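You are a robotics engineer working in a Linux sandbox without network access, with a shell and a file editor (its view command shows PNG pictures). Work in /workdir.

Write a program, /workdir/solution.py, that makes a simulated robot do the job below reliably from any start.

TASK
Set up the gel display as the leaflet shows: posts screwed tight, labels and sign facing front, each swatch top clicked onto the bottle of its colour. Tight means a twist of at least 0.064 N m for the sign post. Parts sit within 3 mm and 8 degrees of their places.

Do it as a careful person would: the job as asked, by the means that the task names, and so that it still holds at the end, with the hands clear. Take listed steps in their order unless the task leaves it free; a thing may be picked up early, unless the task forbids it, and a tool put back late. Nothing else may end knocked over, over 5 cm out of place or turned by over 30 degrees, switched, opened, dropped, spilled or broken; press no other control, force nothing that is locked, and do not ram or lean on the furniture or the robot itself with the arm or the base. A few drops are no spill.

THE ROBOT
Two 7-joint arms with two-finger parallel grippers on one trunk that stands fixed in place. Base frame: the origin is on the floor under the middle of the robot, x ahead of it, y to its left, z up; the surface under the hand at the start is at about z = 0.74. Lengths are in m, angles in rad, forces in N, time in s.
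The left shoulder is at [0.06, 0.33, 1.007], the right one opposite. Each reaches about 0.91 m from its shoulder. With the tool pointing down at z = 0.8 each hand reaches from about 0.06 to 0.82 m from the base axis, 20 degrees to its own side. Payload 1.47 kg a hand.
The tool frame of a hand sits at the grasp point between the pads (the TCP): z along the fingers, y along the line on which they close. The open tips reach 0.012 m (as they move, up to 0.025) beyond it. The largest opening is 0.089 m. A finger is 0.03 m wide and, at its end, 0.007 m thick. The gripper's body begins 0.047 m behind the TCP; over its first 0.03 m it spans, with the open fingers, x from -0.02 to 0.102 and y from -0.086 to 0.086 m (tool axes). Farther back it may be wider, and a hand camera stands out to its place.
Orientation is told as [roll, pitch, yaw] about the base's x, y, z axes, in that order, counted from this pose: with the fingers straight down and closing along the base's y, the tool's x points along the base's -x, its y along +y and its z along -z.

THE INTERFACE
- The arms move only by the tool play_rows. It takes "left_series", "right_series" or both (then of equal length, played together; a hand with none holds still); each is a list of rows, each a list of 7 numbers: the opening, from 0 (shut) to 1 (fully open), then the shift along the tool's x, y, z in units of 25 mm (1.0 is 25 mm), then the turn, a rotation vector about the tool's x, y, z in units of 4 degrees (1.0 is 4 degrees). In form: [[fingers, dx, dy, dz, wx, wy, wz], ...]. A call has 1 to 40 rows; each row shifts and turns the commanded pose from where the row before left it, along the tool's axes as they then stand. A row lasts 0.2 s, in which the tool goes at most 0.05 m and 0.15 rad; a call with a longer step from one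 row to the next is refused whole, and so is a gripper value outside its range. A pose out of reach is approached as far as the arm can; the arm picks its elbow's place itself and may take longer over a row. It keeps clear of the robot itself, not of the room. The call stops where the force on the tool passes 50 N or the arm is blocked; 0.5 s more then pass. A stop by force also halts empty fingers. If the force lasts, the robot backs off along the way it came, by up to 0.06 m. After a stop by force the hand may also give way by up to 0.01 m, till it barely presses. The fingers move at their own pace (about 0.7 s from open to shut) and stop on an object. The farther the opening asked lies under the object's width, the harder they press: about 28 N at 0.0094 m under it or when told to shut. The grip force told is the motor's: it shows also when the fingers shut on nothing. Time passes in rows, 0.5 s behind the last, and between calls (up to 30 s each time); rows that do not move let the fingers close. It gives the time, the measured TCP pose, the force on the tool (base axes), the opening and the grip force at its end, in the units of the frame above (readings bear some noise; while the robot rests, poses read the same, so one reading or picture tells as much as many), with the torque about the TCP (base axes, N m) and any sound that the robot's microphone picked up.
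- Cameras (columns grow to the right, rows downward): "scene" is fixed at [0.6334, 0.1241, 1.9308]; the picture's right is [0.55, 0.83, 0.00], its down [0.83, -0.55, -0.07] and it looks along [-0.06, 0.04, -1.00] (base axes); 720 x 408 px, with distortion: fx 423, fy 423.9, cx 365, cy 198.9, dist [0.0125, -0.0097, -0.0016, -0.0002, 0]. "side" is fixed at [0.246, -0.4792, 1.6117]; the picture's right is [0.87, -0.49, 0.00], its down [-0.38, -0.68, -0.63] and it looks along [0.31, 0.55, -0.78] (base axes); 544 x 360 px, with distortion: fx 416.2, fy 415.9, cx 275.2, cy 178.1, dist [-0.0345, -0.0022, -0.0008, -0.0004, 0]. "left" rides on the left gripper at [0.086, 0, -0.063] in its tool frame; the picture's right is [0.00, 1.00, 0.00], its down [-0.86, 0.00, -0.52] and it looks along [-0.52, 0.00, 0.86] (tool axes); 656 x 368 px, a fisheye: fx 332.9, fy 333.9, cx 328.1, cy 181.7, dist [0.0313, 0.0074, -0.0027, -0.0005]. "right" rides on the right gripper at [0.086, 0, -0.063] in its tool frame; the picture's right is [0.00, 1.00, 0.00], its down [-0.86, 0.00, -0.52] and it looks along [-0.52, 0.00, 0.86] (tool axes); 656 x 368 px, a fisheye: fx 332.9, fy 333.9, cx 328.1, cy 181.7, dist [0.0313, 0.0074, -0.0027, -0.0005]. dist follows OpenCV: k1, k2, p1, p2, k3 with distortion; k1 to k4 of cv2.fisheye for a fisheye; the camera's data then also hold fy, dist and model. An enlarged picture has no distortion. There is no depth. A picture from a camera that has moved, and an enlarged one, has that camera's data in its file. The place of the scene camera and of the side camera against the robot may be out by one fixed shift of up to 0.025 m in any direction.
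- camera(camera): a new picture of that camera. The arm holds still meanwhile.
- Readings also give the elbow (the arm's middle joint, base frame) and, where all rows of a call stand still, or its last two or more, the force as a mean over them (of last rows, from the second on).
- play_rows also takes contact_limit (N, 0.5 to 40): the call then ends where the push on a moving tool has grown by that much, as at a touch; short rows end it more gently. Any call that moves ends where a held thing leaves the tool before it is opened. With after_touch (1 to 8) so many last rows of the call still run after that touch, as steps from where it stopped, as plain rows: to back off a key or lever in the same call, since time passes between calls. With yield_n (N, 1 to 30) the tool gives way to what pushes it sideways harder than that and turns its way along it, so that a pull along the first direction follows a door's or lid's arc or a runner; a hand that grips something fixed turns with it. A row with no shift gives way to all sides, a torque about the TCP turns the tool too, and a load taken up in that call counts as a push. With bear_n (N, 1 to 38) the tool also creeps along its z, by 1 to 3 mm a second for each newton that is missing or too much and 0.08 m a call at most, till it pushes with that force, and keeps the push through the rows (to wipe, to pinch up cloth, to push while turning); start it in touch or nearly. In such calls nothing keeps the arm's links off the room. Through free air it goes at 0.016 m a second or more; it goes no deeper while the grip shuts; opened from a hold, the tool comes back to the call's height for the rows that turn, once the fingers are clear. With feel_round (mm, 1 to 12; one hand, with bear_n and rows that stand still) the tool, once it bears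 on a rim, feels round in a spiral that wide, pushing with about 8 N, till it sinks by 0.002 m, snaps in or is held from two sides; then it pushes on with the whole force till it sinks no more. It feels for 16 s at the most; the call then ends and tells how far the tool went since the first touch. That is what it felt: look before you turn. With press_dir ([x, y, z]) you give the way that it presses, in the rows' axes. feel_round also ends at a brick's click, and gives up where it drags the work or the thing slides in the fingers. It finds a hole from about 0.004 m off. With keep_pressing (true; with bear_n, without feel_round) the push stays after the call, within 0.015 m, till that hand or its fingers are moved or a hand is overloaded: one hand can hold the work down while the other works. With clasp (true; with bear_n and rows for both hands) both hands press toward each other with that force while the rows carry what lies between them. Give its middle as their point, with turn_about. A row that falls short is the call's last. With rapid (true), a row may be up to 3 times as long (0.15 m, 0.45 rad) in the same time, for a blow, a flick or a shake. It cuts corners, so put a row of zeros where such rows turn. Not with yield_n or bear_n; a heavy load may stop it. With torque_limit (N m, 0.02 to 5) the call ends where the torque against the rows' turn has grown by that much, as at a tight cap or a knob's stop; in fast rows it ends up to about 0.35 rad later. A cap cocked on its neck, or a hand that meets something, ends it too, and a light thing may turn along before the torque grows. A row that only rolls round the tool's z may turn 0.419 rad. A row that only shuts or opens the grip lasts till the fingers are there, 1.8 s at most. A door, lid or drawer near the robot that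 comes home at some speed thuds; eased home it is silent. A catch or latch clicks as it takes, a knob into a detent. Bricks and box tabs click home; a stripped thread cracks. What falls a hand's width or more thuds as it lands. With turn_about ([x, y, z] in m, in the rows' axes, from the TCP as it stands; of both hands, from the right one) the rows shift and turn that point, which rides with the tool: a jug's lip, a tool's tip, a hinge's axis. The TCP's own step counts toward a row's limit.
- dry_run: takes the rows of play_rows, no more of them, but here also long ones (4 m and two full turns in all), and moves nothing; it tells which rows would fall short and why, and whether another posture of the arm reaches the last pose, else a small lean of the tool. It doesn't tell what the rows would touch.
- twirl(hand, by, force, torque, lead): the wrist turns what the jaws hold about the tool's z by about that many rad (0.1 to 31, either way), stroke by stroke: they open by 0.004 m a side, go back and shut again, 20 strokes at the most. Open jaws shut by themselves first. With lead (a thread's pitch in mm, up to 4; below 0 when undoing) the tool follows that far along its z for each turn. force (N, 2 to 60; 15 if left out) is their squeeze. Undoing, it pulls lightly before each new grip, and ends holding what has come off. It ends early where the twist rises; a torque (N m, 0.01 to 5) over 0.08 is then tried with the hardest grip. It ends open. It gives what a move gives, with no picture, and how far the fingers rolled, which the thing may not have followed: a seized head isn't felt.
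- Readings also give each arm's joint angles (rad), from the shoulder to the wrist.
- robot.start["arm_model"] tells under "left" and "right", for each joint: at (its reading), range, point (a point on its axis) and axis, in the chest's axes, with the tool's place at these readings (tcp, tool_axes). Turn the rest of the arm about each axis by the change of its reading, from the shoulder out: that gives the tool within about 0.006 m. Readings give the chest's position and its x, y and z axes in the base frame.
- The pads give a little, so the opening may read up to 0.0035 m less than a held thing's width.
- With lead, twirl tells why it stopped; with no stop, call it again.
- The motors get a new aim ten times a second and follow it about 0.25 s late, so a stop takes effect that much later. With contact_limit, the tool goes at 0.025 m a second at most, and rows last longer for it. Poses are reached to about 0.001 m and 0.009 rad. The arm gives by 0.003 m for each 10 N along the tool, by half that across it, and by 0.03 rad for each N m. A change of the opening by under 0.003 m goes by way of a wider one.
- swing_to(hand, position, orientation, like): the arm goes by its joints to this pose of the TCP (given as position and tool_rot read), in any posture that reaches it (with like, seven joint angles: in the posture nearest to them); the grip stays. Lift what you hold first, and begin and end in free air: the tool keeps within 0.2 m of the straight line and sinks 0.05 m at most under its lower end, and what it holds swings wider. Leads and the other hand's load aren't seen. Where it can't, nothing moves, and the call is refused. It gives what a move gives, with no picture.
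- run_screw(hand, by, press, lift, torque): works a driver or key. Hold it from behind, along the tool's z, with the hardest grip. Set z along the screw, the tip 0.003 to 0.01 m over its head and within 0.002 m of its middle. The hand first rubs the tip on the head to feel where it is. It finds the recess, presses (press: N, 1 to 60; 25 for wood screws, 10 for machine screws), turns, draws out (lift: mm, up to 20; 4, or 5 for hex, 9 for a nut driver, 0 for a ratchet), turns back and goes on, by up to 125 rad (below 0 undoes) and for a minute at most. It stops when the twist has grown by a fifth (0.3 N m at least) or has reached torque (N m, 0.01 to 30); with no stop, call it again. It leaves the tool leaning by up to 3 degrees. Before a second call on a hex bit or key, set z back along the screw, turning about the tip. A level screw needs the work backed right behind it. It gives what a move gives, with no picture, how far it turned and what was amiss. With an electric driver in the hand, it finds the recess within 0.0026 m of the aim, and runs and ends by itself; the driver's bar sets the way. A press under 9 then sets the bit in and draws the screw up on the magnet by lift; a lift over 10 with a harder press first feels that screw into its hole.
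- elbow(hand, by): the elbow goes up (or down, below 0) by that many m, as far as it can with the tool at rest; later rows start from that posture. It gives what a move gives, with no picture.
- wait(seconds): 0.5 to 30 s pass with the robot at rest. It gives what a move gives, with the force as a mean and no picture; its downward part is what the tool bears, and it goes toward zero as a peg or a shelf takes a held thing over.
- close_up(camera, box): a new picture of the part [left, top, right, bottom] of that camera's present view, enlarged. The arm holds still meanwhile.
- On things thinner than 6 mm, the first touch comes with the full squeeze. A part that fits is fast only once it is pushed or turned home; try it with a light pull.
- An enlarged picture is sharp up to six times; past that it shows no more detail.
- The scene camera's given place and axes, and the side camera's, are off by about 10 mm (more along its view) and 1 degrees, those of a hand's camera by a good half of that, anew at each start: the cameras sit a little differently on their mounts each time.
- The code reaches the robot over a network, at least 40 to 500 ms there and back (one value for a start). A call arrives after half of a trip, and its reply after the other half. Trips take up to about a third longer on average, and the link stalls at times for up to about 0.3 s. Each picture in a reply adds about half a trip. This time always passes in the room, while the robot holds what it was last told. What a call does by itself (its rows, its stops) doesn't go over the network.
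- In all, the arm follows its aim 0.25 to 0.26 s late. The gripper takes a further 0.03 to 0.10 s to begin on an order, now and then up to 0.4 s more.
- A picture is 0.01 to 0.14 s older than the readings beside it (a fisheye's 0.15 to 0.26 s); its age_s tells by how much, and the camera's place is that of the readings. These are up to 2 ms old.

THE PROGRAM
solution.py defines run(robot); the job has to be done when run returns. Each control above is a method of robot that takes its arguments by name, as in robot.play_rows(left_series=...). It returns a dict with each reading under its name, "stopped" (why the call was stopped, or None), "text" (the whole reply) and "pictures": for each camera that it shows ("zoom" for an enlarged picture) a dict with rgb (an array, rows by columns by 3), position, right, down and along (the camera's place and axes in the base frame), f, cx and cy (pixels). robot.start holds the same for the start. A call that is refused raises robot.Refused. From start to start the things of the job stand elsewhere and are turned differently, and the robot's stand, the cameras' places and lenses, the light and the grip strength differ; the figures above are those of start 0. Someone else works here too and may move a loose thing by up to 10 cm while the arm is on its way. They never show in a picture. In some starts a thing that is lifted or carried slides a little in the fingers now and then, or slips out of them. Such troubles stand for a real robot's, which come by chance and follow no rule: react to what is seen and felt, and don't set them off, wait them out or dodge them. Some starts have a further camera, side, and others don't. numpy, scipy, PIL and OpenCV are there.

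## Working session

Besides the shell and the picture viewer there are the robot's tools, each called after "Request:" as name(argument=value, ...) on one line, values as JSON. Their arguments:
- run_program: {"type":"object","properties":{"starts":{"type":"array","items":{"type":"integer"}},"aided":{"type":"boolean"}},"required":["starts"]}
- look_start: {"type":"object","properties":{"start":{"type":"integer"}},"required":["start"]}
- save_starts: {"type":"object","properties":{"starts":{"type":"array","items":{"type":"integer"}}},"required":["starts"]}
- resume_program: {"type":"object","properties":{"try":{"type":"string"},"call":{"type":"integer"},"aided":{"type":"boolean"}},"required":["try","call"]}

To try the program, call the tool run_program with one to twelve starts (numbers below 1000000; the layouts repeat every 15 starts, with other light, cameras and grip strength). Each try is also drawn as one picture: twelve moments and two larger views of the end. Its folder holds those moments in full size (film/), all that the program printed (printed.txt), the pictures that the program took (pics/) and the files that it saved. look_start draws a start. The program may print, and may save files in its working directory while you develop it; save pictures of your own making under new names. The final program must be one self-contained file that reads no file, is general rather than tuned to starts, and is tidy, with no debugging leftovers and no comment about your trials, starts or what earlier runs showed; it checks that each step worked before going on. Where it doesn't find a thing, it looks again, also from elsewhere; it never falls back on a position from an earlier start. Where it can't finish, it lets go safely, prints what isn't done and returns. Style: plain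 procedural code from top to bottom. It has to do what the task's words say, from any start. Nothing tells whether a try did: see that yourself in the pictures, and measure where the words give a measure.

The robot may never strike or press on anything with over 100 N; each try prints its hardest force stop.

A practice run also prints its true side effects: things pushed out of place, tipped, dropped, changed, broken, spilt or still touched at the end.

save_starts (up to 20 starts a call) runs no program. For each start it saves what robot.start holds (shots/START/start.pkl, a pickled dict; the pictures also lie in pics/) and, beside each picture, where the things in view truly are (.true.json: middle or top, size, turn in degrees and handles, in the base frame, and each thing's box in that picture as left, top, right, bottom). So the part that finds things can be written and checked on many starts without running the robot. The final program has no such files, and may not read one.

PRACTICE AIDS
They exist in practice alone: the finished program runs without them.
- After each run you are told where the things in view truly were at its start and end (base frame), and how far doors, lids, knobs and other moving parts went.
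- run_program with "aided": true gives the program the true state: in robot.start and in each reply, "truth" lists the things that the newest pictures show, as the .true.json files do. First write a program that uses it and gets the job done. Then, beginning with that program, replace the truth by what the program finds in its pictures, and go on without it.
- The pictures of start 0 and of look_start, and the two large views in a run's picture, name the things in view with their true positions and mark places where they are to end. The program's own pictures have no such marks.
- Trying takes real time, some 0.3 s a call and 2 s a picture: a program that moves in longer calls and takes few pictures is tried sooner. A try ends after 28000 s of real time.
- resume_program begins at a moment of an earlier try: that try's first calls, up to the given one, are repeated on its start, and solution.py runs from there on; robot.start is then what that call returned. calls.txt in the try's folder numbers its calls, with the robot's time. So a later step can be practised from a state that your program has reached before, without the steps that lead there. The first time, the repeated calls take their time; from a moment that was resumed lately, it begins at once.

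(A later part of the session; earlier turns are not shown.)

```bash
cd /workdir && ls && wc -l s*_*.py dbg.py mock.py && cat build.sh && cat s1_geom.py s2_vision.py
```

```text
ba.py
base.py
build.sh
dbg.py
debug.txt
dev.py
dv.sh
e1.py
e10.py
e11.py
e12.py
e2.py
e3.py
e4.py
e5.py
e6.py
e7.py
e8.py
e9.py
grid.py
layouts.pkl
maps.py
meas.py
mock.py
mont.py
old
pics
pr.sh
pv.py
runs
s1_geom.py
s2_vision.py
s3_motion.py
s4_find.py
s5_job.py
shares.py
shots
solution.py
start0
t1.py
t10.py
t11.py
t12.py
t13.py
t14.py
t15.py
t16.py
t17.py
t18.py
t19.py
t2.py
t20.py
t21.py
t22.py
t23.py
t24.py
t25.py
t26.py
t27.py
t28.py
t29.py
t3.py
t4.py
t5.py
t6.py
t7.py
t8.py
t9.py
x1.py
  213 s1_geom.py
  220 s2_vision.py
  306 s3_motion.py
  437 s4_find.py
  608 s5_job.py
  112 dbg.py
   65 mock.py
 1961 total
#!/bin/bash
cd /workdir; cat s1_geom.py s2_vision.py s3_motion.py s4_find.py s5_job.py "$@" > solution.py; python3 -m pyflakes solution.py 2>/dev/null; python3 -c "import solution"
"""Sets up the gel display: posts, riser, back bottles and tops, front bottles and tops, sign.

Lengths are in m and angles in rad. A pose is a 4 x 4 matrix in the base frame. A part's own
frame has its origin in the middle of its foot, z up and its front toward -y.
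"""
import functools
import itertools

import cv2
import numpy as np
from scipy.optimize import linear_sum_assignment
from scipy.spatial import ConvexHull
from scipy.spatial.transform import Rotation

MM = 0.001
UP = np.array([0.0, 0.0, 1.0])
TABLE_Z = 0.74
HALF_TURN = np.diag([-1.0, -1.0, 1.0, 1.0])

# ---------------------------------------------------------------- poses


def pose(position=(0, 0, 0), turn=(0, 0, 0)):
    T = np.eye(4)
    T[:3, :3] = cv2.Rodrigues(np.array(turn, float))[0]
    T[:3, 3] = position
    return T


def standing(x, y, yaw=0.0, z=TABLE_Z):
    return pose((x, y, z), (0, 0, yaw))


def spun(angle):
    return pose(turn=(0, 0, angle))


def inv(T):
    return np.linalg.inv(T)


def apply(T, points):
    return np.asarray(points, float) @ T[:3, :3].T + T[:3, 3]


def shifted(T, by):
    return pose(by) @ T


def turn_of(T):
    return Rotation.from_matrix(T[:3, :3]).as_rotvec()


def yaw_of(T):
    return np.arctan2(T[1, 0], T[0, 0])


def lean_of(T):
    return np.arccos(np.clip(T[2, 2], -1, 1))


def apart(A, B):
    """The distance and the angle between two poses."""
    return norm(A[:3, 3] - B[:3, 3]), norm(turn_of(inv(A) @ B))


def norm(v):
    return np.linalg.norm(v, axis=-1)


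def unit(v):
    return v / norm(v)[..., None]


def wrap(angle):
    return (angle + np.pi) % (2 * np.pi) - np.pi


# ---------------------------------------------------------------- shapes (given in mm)


def oblong(a, b, z):
    """A level rectangle with half sides a and b."""
    return np.array([[a, b, z], [-a, b, z], [-a, -b, z], [a, -b, z]]) * MM


def ring(r, z, at=(0, 0), power=2):
    """A level circle or, with a higher power, a rounded square."""
    way = np.exp(1j * np.arange(32) * np.pi / 16)
    way *= r * (abs(way.real) ** power + abs(way.imag) ** power) ** (-1 / power)
    return np.c_[way.real + at[0], way.imag + at[1], np.full(32, z)] * MM


def panel(x0, x1, z0, z1, y):
    """An upright rectangle that faces the front."""
    return np.array([[x0, y, z0], [x1, y, z0], [x1, y, z1], [x0, y, z1]]) * MM


def nail():
    """A swatch nail: a shell bent round an upright axis, with its bulge toward the front."""
    levels = ((0.63, 13.4), (0.97, 17), (1.0, 25), (0.82, 30), (0.58, 33.5), (0.27, 36.4))
    return np.array([(r * np.sin(t), 6.7 - r * np.cos(t), z)
                     for half, z in levels for t in np.linspace(-half, half, 7) for r in (7.3, 8.5)]) * MM


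def solid(paint, *rings):
    """A convex body round these points."""
    hull = ConvexHull(np.vstack(rings))
    corners = hull.points[hull.vertices]
    middle = (corners.max(0) + corners.min(0)) / 2
    return {'paint': paint, 'corners': corners, 'planes': np.unique(hull.equations.round(6), axis=0),
            'middle': middle, 'radius': norm(corners - middle).max()}


def rod(paint, r, z0, z1, at=(0, 0)):
    return solid(paint, ring(r, z0, at), ring(r, z1, at))


def block(paint, x, y, z):
    return solid(paint, np.array(list(itertools.product(x, y, z))) * MM)


def placed(solids, T):
    """The solids, carried to a pose."""
    return [dict(body, corners=apply(T, body['corners']), planes=body['planes'] @ inv(T), middle=apply(T, body['middle']))
            for body in solids]


def gap(these, those, enough=0.03):
    """At least how far apart two sets of solids are; below zero where they overlap."""
    least = enough
    for a, b in itertools.product(these, those):
        apart = a['middle'] - b['middle']
        if apart @ apart < (a['radius'] + b['radius'] + max(least, 0)) ** 2:
            least = min(least, max((p['corners'] @ q['planes'][:, :3].T + q['planes'][:, 3]).min(0).max()
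                                   for p, q in ((a, b), (b, a))))
    return least


def mark(paint, outline):
    """A flat outline on a face, counter-clockwise as seen from outside."""
    normal = np.cross(outline, np.roll(outline, -1, 0)).sum(0)
    return {'paint': paint, 'outline': outline, 'normal': unit(normal)}


SLOTS_X = (-93, -31, 31, 93)
FRONT_Y, BACK_Y = -46, 18
PEGS = ((-62, BACK_Y), (62, BACK_Y))
STUDS = ((-110.2, 61.2), (110.2, 61.2))

# 'own' stands for the colour of a bottle or top.
SHAPES = {
    'leaflet': {
        'solids': [solid('cream', panel(-210, 210, 0, 1, 0), panel(-210, 210, 0, 262, 151.5))],
        'marks': []},
    'holder': {
        'solids': [block('slate', (-135, 135), (-45, 45), (0, 10))],
        'marks': []},
    'plinth': {
        'solids': [block('cream', (-140, 140), (-76, 76), (1, 21.8))]
        + [rod('brass', 4.6, 22, 33.5, at) for at in PEGS] + [rod('brass', 2.8, 22, 33, at) for at in STUDS],
        'marks': [mark('cream', oblong(140, 76, 21.8))]
        + [mark('shade', ring(15.6, 22, (x, FRONT_Y), 10)) for x in SLOTS_X]},
    'riser': {
        'solids': [block('rose', (-125, 125), (-24, 24), (1, 41.8))],
        'marks': [mark('rose', oblong(125, 23.9, 41.8))] + [mark('rose', ring(15.6, 42, (x, 0), 10)) for x in SLOTS_X]},
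    'bottle': {
        'solids': [solid('own', *(ring(r, z, power=4.85) for r, z in
                                  ((13.8, 0), (15, 3), (15, 33.5), (14.2, 37.1), (12.5, 38.9)))),
                   solid('black', ring(8.87, 40.3), ring(8.87, 70.8), ring(7.8, 72))],
        'marks': [mark('white', panel(-10, 10, 13.3, 31.7, -15.4))]},
    'top': {
        'solids': [rod('collar', 12, 0.3, 12.8), solid('own', nail())],
        'marks': [mark('own', ring(11.4, 13.4)), mark('collar', ring(12, 0.2)[::-1]), mark('shade', ring(9.2, 0.1)[::-1])]},
    'post': {
        'solids': [solid('brass', ring(6.8, 13.5), ring(6.8, 149.6), ring(6.4, 150.2)),
                   solid('shine', ring(6.4, 0), ring(6.9, 0.6), ring(6.9, 12.6)),
                   solid('shine', ring(2.85, 150.2), ring(2.85, 157.4), ring(1.8, 158.9))],
        'marks': [mark('shine', ring(6.8, 150.1))]},
    'sign': {
        'solids': [block('plum', (-127.9, 127.9), (-6.7, 6.7), (3, 54.6))],
        'marks': [mark('white', panel(-122.6, 122.6, 4.5, 50.4, -7.2))]},
}

SMALL = ('bottle', 'top', 'post')


def middle_of(kind, T):
    return apply(T, SHAPES[kind]['solids'][0]['middle'])


# Ranges of hue (degrees), saturation and brightness, with the table's grey counted as 1.
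PAINTS = {
    'red': ((-11, 8), (0.42, 1), (0.25, 9)),
    'orange': ((9, 31), (0.45, 1), (0.55, 9)),
    'yellow': ((42, 62), (0.42, 1), (0.7, 9)),
    'green': ((85, 140), (0.25, 1), (0.25, 9)),
    'teal': ((165, 200), (0.3, 1), (0.25, 9)),
    'blue': ((210, 245), (0.33, 1), (0.25, 9)),
    'purple': ((255, 295), (0.28, 1), (0.25, 9)),
    'pink': ((-38, -11), (0.2, 0.6), (0.75, 9)),
    'brass': ((27, 48), (0.27, 0.75), (0.3, 1.3)),
    'shine': ((27, 48), (0.2, 0.75), (0.3, 9)),
    'rose': ((-3, 27), (0.12, 0.38), (0.7, 9)),
    'plum': ((-55, -8), (0.18, 0.7), (0.2, 0.9)),
    'slate': ((-60, 300), (0, 0.3), (0.25, 0.67)),
    'black': ((-60, 300), (0, 0.5), (0, 0.5)),
    'cream': ((10, 75), (0.025, 0.2), (1.2, 9)),
    'collar': ((-60, 300), (0, 0.2), (1.2, 9)),
    'shade': ((-60, 300), (0, 1), (0, 1.2)),
    'grey': ((-60, 300), (0, 0.15), (0.6, 9)),
    'white': ((-60, 300), (0, 0.25), (0.7, 9)),
}

# ---------------------------------------------------------------- measuring in pictures


def camera_pose(picture):
    U, _, V = np.linalg.svd(np.c_[picture['right'], picture['down'], picture['along']])
    T = pose(picture['position'])
    T[:3, :3] = U @ V
    return T


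def pixels(view, points):
    """Where points, given in the camera's frame, lie in an enlarged picture."""
    return points[..., :2] / np.maximum(points[..., 2:], 0.005) * view['f'] + view['centre']


def project(view, points):
    return pixels(view, apply(inv(view['pose']), points))


def inside(view, uv, margin=2):
    size = np.array(view['rgb'].shape[1::-1])
    return ((uv > margin) & (uv < size - 1 - margin)).all(-1)


def sample(image, uv):
    flat = uv.reshape(-1, 2).astype(np.float32)
    grid = np.resize(flat, (-(-len(flat) // 512), 512, 2))
    values = cv2.remap(image, grid, None, cv2.INTER_LINEAR, borderMode=cv2.BORDER_REPLICATE)
    return values.reshape(-1, *image.shape[2:])[:len(flat)].reshape(*uv.shape[:-1], *image.shape[2:])


def hidden(eye, points, solids, grow=0.0):
    """Which points lie behind or in one of the solids."""
    out = np.zeros(len(points), bool)
    rays = points - eye
    ways = unit(rays)
    for body in solids:
        middle = body['middle'] - eye
        near = middle @ middle - (ways @ middle) ** 2 < (body['radius'] + max(grow, 0)) ** 2
        if near.any():
            height = body['planes'][:, :3] @ eye + body['planes'][:, 3] - grow
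            rate = rays[near] @ body['planes'][:, :3].T + 1e-12
            enter = np.where(rate < 0, -height / rate, 0).max(1)
            leave = np.where(rate > 0, -height / rate, 1).min(1)
            out[near] |= np.maximum(enter, 0) < np.minimum(leave, 1)
    return out


def edges(shape, view, T, screens):
    """Points along the visible edges of a shape whose pose in the camera's frame is T.

    Gives the points in the shape's frame, the outward normals in the picture and the paints.
    """
    loops = []
    for body in shape['solids']:
        corners = body['corners']
        if apply(T, corners)[:, 2].min() > 0.005:
            order = cv2.convexHull(pixels(view, apply(T, corners)).astype(np.float32), returnPoints=False)
            loops.append((corners[order[:, 0]], body['paint']))
    for flat in shape['marks']:
        seen = apply(T, flat['outline'])
        if unit(seen.mean(0)) @ T[:3, :3] @ flat['normal'] < -0.15 and seen[:, 2].min() > 0.005:
            loops.append((flat['outline'], 'white' if flat['paint'] == 'cream' else flat['paint']))
    points, normals, paints = [np.zeros((0, 3))], [np.zeros((0, 2))], []
    for loop, paint in loops:
        loop = np.vstack([loop, loop[:1]])
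        uv = pixels(view, apply(T, loop))
        side = np.diff(uv, axis=0)
        way = np.r_[0, np.cumsum(norm(side))]
        at = np.linspace(0, way[-1], int(np.clip(way[-1] / 5, 8, 400)), endpoint=False) + 0.5
        sense = np.sign((uv[:-1, 0] * side[:, 1] - uv[:-1, 1] * side[:, 0]).sum())
        along = side[np.searchsorted(way, at).clip(1, len(side)) - 1]
        points.append(np.stack([np.interp(at, way, c) for c in loop.T], 1))
        normals.append(unit(along[:, ::-1] + 1e-9) * [sense, -sense])
        paints += [paint] * len(at)
    points, normals, paints = np.vstack(points), np.vstack(normals), np.array(paints)
    seen = apply(T, points)
    keep = inside(view, pixels(view, seen), 4)
    keep &= ~hidden(inv(T)[:3, 3], points, shape['solids'], -0.3 * MM)
    keep &= ~hidden(view['pose'][:3, 3], apply(view['pose'], seen), screens, 0.3 * MM)
    return points[keep], normals[keep], paints[keep]


def edge_strengths(view, uv, normals, paints, step):
    """For each edge point, how strong an edge lies at each of 33 steps along its normal."""
    image = cv2.GaussianBlur(view['rgb'], (0, 0), max(0.7, 0.6 * step))
    across = np.arange(-17, 18)[None, :, None] * step * normals[:, None]
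    along = normals[:, None, ::-1] * [1, -1]
    colour = np.mean([sample(image, uv[:, None] + across + k * along) for k in (-1.7, 0, 1.7)], 0)
    drop = colour[:, :-2] - colour[:, 2:]
    chroma = colour.max(2) - colour.min(2)
    light = colour.min(2)
    strength = np.select([(paints == paint)[:, None] for paint in ('brass', 'white', 'black')],
                         [chroma[:, :-2] - chroma[:, 2:], light[:, :-2] - light[:, 2:], -drop.min(2)], norm(drop) / 1.7)
    return np.maximum(strength, 0) / (colour[:, 1:-1].max(2) + 0.08) / min(step, 1.5)


def align(shape, views, place, spread, reach, screens=()):
    """Finds the numbers p that lay a shape's edges on those of the pictures.

    place(p, view) is the shape's pose in that view's camera frame, spread is how far each
    number may lie from zero, and reach is how far the edges are looked for at first.
    Gives p and the share of the visible edges that were found.
    """
    spread = np.array(spread, float)
    p, steps, share = np.zeros(len(spread)), np.arange(-16, 17), 0.0
    for width in list(np.geomspace(reach, 0.8 * MM, 2 + int(np.log2(reach / MM)))) + [0.8 * MM]:
        slopes, strengths = [], []
        for view in views:
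            T = place(p, view)
            points, normals, paints = edges(shape, view, T, list(screens) + view['screens'])
            if len(points) < 12:
                continue
            uv = pixels(view, apply(T, points))
            step = max(0.4, width * view['f'] / np.median(apply(T, points)[:, 2]) / 12)
            moves = [pixels(view, apply(place(p + d, view), points)) - uv for d in np.eye(len(p)) * 1e-5]
            slopes.append(np.stack([(move * normals).sum(1) for move in moves], 1) / 1e-5 / step)
            strengths.append(edge_strengths(view, uv, normals, paints, step))
        if not slopes:
            return p, 0.0
        slope, strength = np.vstack(slopes), np.vstack(strengths) ** 2
        change = np.zeros(len(p))
        for blur in np.geomspace(8, 2.5, 10):
            weight = strength * np.exp(-0.5 * ((steps - (slope @ change)[:, None]) / blur) ** 2)
            total = weight.sum(1) + 1e-12
            trust = total / (total + 0.02) / blur ** 2
            stiffness = slope.T @ (slope * trust[:, None]) + np.diag(spread ** -2)
            change = np.linalg.solve(stiffness, slope.T @ (trust * (weight @ steps) / total) - p / spread ** 2)
        p = p + change
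        close = np.abs(steps - (slope @ change)[:, None]) < 5
        share = np.mean((strength * close).max(1) > np.maximum(0.04 ** 2, 0.3 * strength.max(1)))
    return p, share


def refine(kind, views, T, shift, spin, reach, screens=(), rise=0.0):
    """Refines a part's pose, which may be off by about this level shift, spin about the upright, and rise."""
    spread = np.array((shift, shift, rise, 0, 0, spin))
    free = np.flatnonzero(spread)
    middle = pose(middle_of(kind, T))

    def moved(p):
        return middle @ pose(*np.bincount(free, p, 6).reshape(2, 3)) @ inv(middle) @ T

    p, share = align(SHAPES[kind], views, lambda p, view: inv(view['pose']) @ moved(p), spread[free], reach, screens)
    return moved(p), share


def chart(views, centre, half, cell):
    """What one camera's pictures show, redrawn as if it looked straight down; a pixel is a cell at the centre's height."""
    eye = views[0]['pose'][:3, 3]
    count = int(half / cell)
    steps = np.arange(-count, count + 1) * cell
    points = centre + np.stack([*np.meshgrid(steps, -steps), np.zeros((len(steps), len(steps)))], -1)
    rgb, known = np.zeros(points.shape, np.float32), np.zeros(points.shape[:2], bool)
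    for view in views:
        uv = project(view, points)
        seen = inside(view, uv)
        blur = 0.35 * cell * view['f'] / norm(centre - eye)
        rgb[seen] = sample(cv2.GaussianBlur(view['rgb'], (0, 0), blur), uv)[seen]
        known |= seen
    return dict(views[0], rgb=rgb, f=(eye - centre)[2] / cell, pose=pose(eye, (np.pi, 0, 0)),
                centre=count + (eye - centre)[:2] * (1, -1) / cell), known & rgb.any(2)


def fill(image, view, points, value):
    """Paints the outline of some points into an image that belongs to a view."""
    if apply(inv(view['pose']), points)[:, 2].min() > 0.005:
        outline = cv2.convexHull(np.round(16 * project(view, points)).clip(-1e6, 1e6).astype(np.int32))
        cv2.fillConvexPoly(image, outline, value, shift=4)


def painted(rgb, paint):
    """Which pixels have this paint, in a picture balanced on the table's grey."""
    hsv = cv2.cvtColor(rgb.astype(np.float32), cv2.COLOR_RGB2HSV)
    hsv[..., 0] = (hsv[..., 0] + 60) % 360 - 60
    low, high = np.array(PAINTS[paint]).T
    return ((hsv >= low) & (hsv <= high)).all(-1)


def match(views, kind, colour, poses, reach, screens=()):
    """Out of these poses, each shifted by up to reach, the one that best covers the part's paints.

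    Gives that pose, the area that it explains less that which it doesn't, and the share of this in the whole.
    """
    shape = SHAPES[kind]
    cell = MM if kind in SMALL else 3 * MM
    flat, known = chart(views, middle_of(kind, poses[0]), reach + 2.5 * shape['solids'][0]['radius'] + 0.04, cell)
    covered = np.zeros(known.shape, np.uint8)
    for screen in list(screens) + flat['screens']:
        fill(covered, flat, screen['corners'], 1)
    known &= cv2.dilate(covered, np.ones((3, 3))) == 0
    paints = list(dict.fromkeys(piece['paint'] for piece in shape['solids'] + shape['marks']))
    masks = []
    for paint in paints:
        scores = {'collar': (0.4, 0), 'shade': (0, 0)}.get(paint, (1, -1))
        masks.append(np.float32(known * np.where(painted(flat['rgb'] / flat['grey'], colour if paint == 'own' else paint), *scores)))
    foreign = masks[paints.index('own') if 'own' in paints else 0] > 0
    span, best = int(reach / cell), (None, -np.inf, -1.0)
    for T in poses:
        drawn = np.zeros(known.shape, np.uint8)
        for piece in sorted(shape['solids'], key=lambda piece: -norm(apply(T, piece['middle']) - flat['pose'][:3, 3])):
            fill(drawn, flat, apply(T, piece['corners']), 1 + paints.index(piece['paint']))
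        for piece in shape['marks']:
            if (flat['pose'][:3, 3] - apply(T, piece['outline'][0])) @ T[:3, :3] @ piece['normal'] > 0:
                fill(drawn, flat, apply(T, piece['outline']), 1 + paints.index(piece['paint']))
        inner = drawn[span:-span, span:-span]
        border = cv2.dilate(np.uint8(inner > 0), np.ones((7, 7)))
        x, y, w, h = cv2.boundingRect(border)
        if not w:
            continue
        inner, border = inner[y:y + h, x:x + w], border[y:y + h, x:x + w] & (inner[y:y + h, x:x + w] == 0)
        window = np.s_[y:y + h + 2 * span, x:x + w + 2 * span]
        score = -cv2.matchTemplate(np.float32(foreign[window]), np.float32(border), cv2.TM_CCORR)
        for k, mask in enumerate(masks):
            score += cv2.matchTemplate(mask[window], np.float32(inner == k + 1), cv2.TM_CCORR)
        _, area, _, (u, v) = cv2.minMaxLoc(score)
        if area * cell ** 2 > best[1]:
            best = shifted(T, np.array([u - span, span - v, 0]) * cell), area * cell ** 2, area / np.count_nonzero(inner)
    return best
```

```bash
cd /workdir && cat s3_motion.py
```

```text
# ---------------------------------------------------------------- the robot

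HANDS = ('left', 'right')
SIDE = {'left': 1, 'right': -1}
SHOULDER = {hand: np.array([0.06, 0.33 * SIDE[hand], 1.007]) for hand in HANDS}
DOWN = np.diag([-1.0, 1.0, -1.0])
MOUNT = pose((0.086, 0, -0.063), (0, -0.542, 0)) @ pose(turn=(0, 0, np.pi / 2))
FULL_OPENING = 0.0885
FULL_STRETCH = 0.632
FULL_ROLL = 2.7

ARMS = {}     # hand: its pose, opening, camera error and load
PARTS = {}    # name: pose of each thing that stands somewhere


class Setback(Exception):
    """A step did not go as it should."""


def kind_of(name):
    return name.split()[-1]


@functools.cache
def gripper(width):
    """The solids of a hand in its tool frame, for an opening in whole mm; the first two are its camera."""
    half = width / 2
    tip = np.interp(width, (22, 44, 66, 89), (25, 23, 19, 12))
    apex_y, apex_z = np.interp(width, (0, 22, 89), (52, 62, 86)), np.interp(width, (0, 22, 89), (-40, -45, -70))
    solids = [block(None, (72, 111), (-15, 15), (-102, -56)), block(None, (30, 95), (-15, 15), (-135, -95)),
              solid(None, oblong(25, 52, -45), oblong(38, 52, -152)), rod(None, 46, -300, -152),
              block(None, (-58, -25), (-20, 20), (-122, -78))]
    for s in (-1, 1):
        link = ((half, tip - 43), (half + 18, tip - 38), (apex_y, apex_z), (apex_y - 5, apex_z - 15), (30, -100))
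        solids += [block(None, (-15.5, 15.5), (s * half, s * (half + 7)), (tip - 43, tip)),
                   block(None, (-9, 9), (s * half, s * (half + 14)), (tip - 55, tip - 10)),
                   solid(None, np.array([(x, s * y, z) for x in (-9, 9) for y, z in link]) * MM)]
    return solids


def hand_solids(T, width, load=None):
    solids = placed(gripper(int(round(width / MM))), T)
    return solids + placed(SHAPES[kind_of(load['name'])]['solids'], T @ load['pose']) if load else solids


def solids_of(name):
    return placed(SHAPES[kind_of(name)]['solids'], PARTS[name])


def box_of(name, T=None):
    """The corners of the box round a thing, where it is or at another pose."""
    corners = np.vstack([body['corners'] for body in SHAPES[kind_of(name)]['solids']])
    return apply(PARTS[name] if T is None else T, list(itertools.product(*zip(corners.min(0), corners.max(0)))))


def surroundings(*but):
    """The solids of all that stands on the table, but for the named things."""
    return [body for name in PARTS if name not in but for body in solids_of(name)]


def obstacles(hand, *but):
    other = ARMS[other_hand(hand)]
    return surroundings(*but) + hand_solids(other['pose'], other['width'], other['load'])


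def other_hand(hand):
    return HANDS[hand == 'left']


def lowest(solids):
    return min(body['corners'][:, 2].min() for body in solids)


def outward(hand, position, axis):
    """The way across the tool's axis that leads from the shoulder, and how far the arm is stretched."""
    wrist = position - 0.247 * axis - SHOULDER[hand]
    across = wrist - (wrist @ axis) * axis
    return unit(across), np.hypot(norm(across) - 0.076, wrist @ axis)


def roll_of(hand, T):
    """The last joint's angle, as the turn of the tool's x away from the outward way."""
    way = outward(hand, T[:3, 3], T[:3, 2])[0]
    return np.arctan2(-way @ T[:3, 1], way @ T[:3, 0])


def tool_pose(hand, position, axis, roll):
    axis = unit(np.array(axis, float))
    way = outward(hand, np.array(position, float), axis)[0]
    T = pose(position)
    T[:3, :3] = np.c_[way, np.cross(axis, way), axis]
    return T @ pose(turn=(0, 0, roll))


def reachable(hand, T):
    wrist = T[:3, 3] - 0.247 * T[:3, 2]
    return (outward(hand, T[:3, 3], T[:3, 2])[1] < FULL_STRETCH and abs(roll_of(hand, T)) < FULL_ROLL
            and wrist[0] > 0.18 and norm((wrist - SHOULDER[hand])[:2]) > 0.24 and abs(wrist[1]) < 0.72)


def note(reply):
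    for hand in HANDS:
        T = pose(reply[hand + '_position'])
        T[:3, :3] = Rotation.from_euler('xyz', reply[hand + '_tool_rot']).as_matrix() @ DOWN
        ARMS[hand].update(pose=T @ ARMS[hand]['drift'], width=reply[hand + '_width'], joints=reply[hand + '_joint angles'])
    return reply


def rows_between(A, B, step, turn=0.13):
    """Rows of play_rows, without the opening, that lead straight from one pose to another."""
    spin, shift = turn_of(inv(A) @ B), B[:3, 3] - A[:3, 3]
    count = max(1, int(np.ceil(max(norm(shift) / step, norm(spin) / turn))))
    return [np.r_[shift @ (A @ pose(turn=spin * k / count))[:3, :3] / 0.025, spin / np.radians(4)] / count
            for k in range(count)]


def still(count):
    return [np.zeros(6)] * count


def play(robot, hand, rows, **options):
    rows = [[ARMS[hand]['opening'], *map(float, row)] for row in rows]
    for first in range(0, len(rows), 40):
        reply = note(robot.play_rows(**{hand + '_series': rows[first:first + 40]}, **options))
        if reply['stopped']:
            break
    return reply


def move(robot, hand, rows):
    """Plays rows through free air."""
    reply = play(robot, hand, rows + still(2))
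    if reply['stopped']:
        raise Setback(f"the {hand} hand was stopped: {reply['stopped']}")
    return reply


def line(robot, hand, goal, step=0.015):
    return move(robot, hand, rows_between(ARMS[hand]['pose'], goal, step, 0.07))


def open_to(robot, hand, width):
    ARMS[hand]['opening'] = float(min(1.0, width / FULL_OPENING))
    return play(robot, hand, still(3))


def leg(hand, A, B):
    """Poses from A to B that stay within reach and don't wind up the last joint."""
    ends = [np.r_[T[:3, 3], T[:3, 2], roll_of(hand, T)] for T in (A, B)]
    change = ends[1] - ends[0]
    sweep = abs(change[6]) + norm(change[3:6]) + 3 * norm(change[:2])
    poses = []
    for k in np.linspace(0, 1, 2 + int(max(norm(change[:3]) / 0.03, sweep / 0.13))):
        position, axis, roll = np.split(ends[0] + k * change, (3, 6))
        while outward(hand, position, unit(axis))[1] > FULL_STRETCH + 0.003:
            position = position + 0.003 * unit((SHOULDER[hand] - position) * (1, 1, 0))
        poses.append(tool_pose(hand, position, axis, roll[0]))
    return poses


def route(hand, goal):
    """The lowest way up, across and down to the goal on which hand and load keep clear."""
    arm = ARMS[hand]
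    start, around = arm['pose'], obstacles(hand)

    def clear(poses, margin, floor):
        for T in poses:
            solids = hand_solids(T, arm['width'], arm['load'])
            if lowest(solids) < floor or gap(solids, around, margin) < margin:
                return False
        return True

    slack = min(2 * MM, gap(hand_solids(start, arm['width'], arm['load']), around) - MM)
    floor = TABLE_Z + (0.085 if norm((goal - start)[:2, 3]) > 0.03 else 0.01)
    for height in np.arange(max(start[2, 3], goal[2, 3]), 1.25, 0.02):
        up, down = (shifted(T, UP * (height - T[2, 3])) for T in (start, goal))
        rise, cross, sink = leg(hand, start, up), leg(hand, up, down), leg(hand, down, goal)
        if clear(cross, 0.015, floor) and clear(rise[1:], slack, TABLE_Z) and clear(sink[:-1], 2 * MM, TABLE_Z):
            return rise, cross, sink
    raise Setback(f'no free way for the {hand} hand')


def posture_for(hand, T):
    """Joint angles near those that reach a pose with the elbow up and the wrist unwound."""
    way = T[:3, 3] - 0.247 * T[:3, 2] - SHOULDER[hand]
    return np.array([-SIDE[hand] * np.arctan2(way[1], way[0]), -0.4, 0, 2.1, 0, 1.4, -SIDE[hand] * roll_of(hand, T)])


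def astray(hand):
    """How far the elbow has wandered sideways, told by the last joint."""
    return abs(ARMS[hand]['joints'][6] - posture_for(hand, ARMS[hand]['pose'])[6])


def travel(robot, hand, goal):
    """Takes the hand to a pose in free air, over whatever stands between."""
    if astray(hand) > 0.35:
        note(robot.elbow(hand=hand, by=0.3))
    rows, here = [], ARMS[hand]['pose']
    for poses, step in zip(route(hand, goal), (0.02, 0.04, 0.02)):
        for T in poses:
            if norm(T - here).max() > 1e-6:
                rows += rows_between(here, T, 0.012 if apart(T, goal)[0] < 0.02 else step, 0.145)
                here = T
        rows += still(1 if rows else 0)
    move(robot, hand, rows)
    shift, turn = apart(ARMS[hand]['pose'], goal)
    if shift > 0.012 or turn > 0.08:
        raise Setback(f'the {hand} hand did not get to its place')


def swing(robot, hand, goal):
    """Takes the empty hand to a pose by its joints."""
    angles = Rotation.from_matrix(goal[:3, :3] @ DOWN).as_euler('xyz')
    note(robot.swing_to(hand=hand, position=goal[:3, 3].tolist(), orientation=angles.tolist(),
                        like=posture_for(hand, goal).tolist()))


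def rest_pose(hand):
    return tool_pose(hand, (0.23, 0.56 * SIDE[hand], 1.02), -UP, 0.0)


def rest(robot, hand):
    """Takes the hand out of the way of the work and of the scene camera."""
    if apart(ARMS[hand]['pose'], rest_pose(hand))[0] > 0.02:
        travel(robot, hand, rest_pose(hand))
        if abs(ARMS[hand]['joints'][2]) > 0.8:
            swing(robot, hand, rest_pose(hand))


# ---------------------------------------------------------------- taking pictures


def raw_pixels(lens, points):
    """Where points, given in a camera's frame, lie in its plain picture."""
    K = np.array([[lens['f'], 0, lens['cx']], [0, lens.get('fy', lens['f']), lens['cy']], [0, 0, 1.0]])
    points = np.maximum(points, (-9, -9, 0.005))[:, None]
    model = cv2.fisheye if lens.get('model') == 'fisheye' else cv2
    return model.projectPoints(points, np.zeros(3), np.zeros(3), K, np.array(lens.get('dist', np.zeros(5)), float))[0][:, 0]


def close_up(robot, camera, box):
    picture = robot.close_up(camera=camera, box=[int(v) for v in box])['pictures']['zoom']
    return {'rgb': picture['rgb'].astype(np.float32) / 255, 'f': picture['f'], 'screens': [],
            'centre': np.array([picture['cx'], picture['cy']]), 'given': camera_pose(picture)}


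def look(robot, hand, points, border=0.01):
    """An enlarged picture of these points by a hand's camera, from where the hand is."""
    arm, lens = ARMS[hand], robot.start['pictures'][hand]
    seen = apply(inv(arm['pose'] @ MOUNT @ arm['error']), points)
    uv, size = raw_pixels(lens, seen), np.array(lens['rgb'].shape[1::-1])
    half = np.maximum(np.ptp(uv, axis=0) / 2 + border * lens['f'] / norm(seen).min(), 55)
    half = np.minimum(half, (0.36 * size[0], size[1] / 2))
    middle = np.clip((uv.min(0) + uv.max(0)) / 2, half, size - half)
    view = close_up(robot, hand, np.r_[middle - half, middle + half])
    tool = view['given'] @ inv(MOUNT)
    arm.update(pose=tool, drift=arm['drift'] @ inv(arm['pose']) @ tool)
    view['pose'] = view['given'] @ arm['error']
    other = ARMS[other_hand(hand)]
    view['screens'] = hand_solids(arm['pose'], arm['width'])[2:] + hand_solids(other['pose'], other['width'])
    view['grey'] = arm['grey']
    return view


def viewpoint(hand, points, distance, slant, bearing=None, roll=None, but=()):
    """A tool pose from which the hand's camera sees the points.

    It wants the camera at this distance and slant from the upright, and where given at this
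    bearing from the points and with this roll of the last joint, and settles for the nearest.
    """
    arm, target = ARMS[hand], (points.min(0) + points.max(0)) / 2
    away = unit((target - SHOULDER[hand]) * (1, 1, 0))
    rolls = np.linspace(-2.6, 2.6, 21)
    options = list(itertools.product((0, 0.25, 0.5, 0.75), rolls))
    turns = np.array([tool_pose(hand, target, np.sin(tilt) * away - np.cos(tilt) * UP, r) for tilt, r in options])
    tilts, rolled = np.array(options).T
    own_cost = 2 * tilts + (0.12 * abs(rolled - roll_of(hand, arm['pose'])) if roll is None else 1.5 * abs(rolled - roll))
    candidates = []
    for b, more, far in itertools.product(np.arange(24) * np.pi / 12, (0, 0.25), (1, 1.4)):
        b += bearing or 0
        ray = np.array([np.sin(slant + more) * np.cos(b), np.sin(slant + more) * np.sin(b), np.cos(slant + more)])
        eye = target + far * distance * ray
        seen = -ray @ (turns @ MOUNT)[:, :3, :3]
        cost = own_cost + 2 * np.arccos(seen[:, 2]) + 3 * more + 2 * (far - 1)
        cost += 0 if bearing is None else 2 * abs(wrap(b - bearing))
        fits = (abs(seen[:, 0]) < 0.7 * seen[:, 2]) & (abs(seen[:, 1]) < 0.4 * seen[:, 2])
        candidates += [(cost[k], k, eye) for k in np.flatnonzero(fits)]
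    around, screens, best = obstacles(hand), surroundings(*but), (0, None)
    for _, k, eye in sorted(candidates, key=lambda c: c[0]):
        T = shifted(turns[k], eye - (turns[k] @ MOUNT)[:3, 3])
        if not reachable(hand, T):
            continue
        solids = hand_solids(T, arm['width'])
        if lowest(solids) < TABLE_Z + 0.04 or gap(solids, around) < 0.02:
            continue
        seen = apply(inv(T @ MOUNT), points)
        framed = (abs(seen[:, :2]) < seen[:, 2:] * (1.1, 0.56)).all(1)
        share = np.mean(framed & ~hidden(eye, points, solids[2:] + screens))
        if share > 0.85:
            return T
        if share > best[0] + 0.05:
            best = (share, T)
    if best[1] is None:
        raise Setback(f'no place to look from for the {hand} hand')
    return best[1]
```

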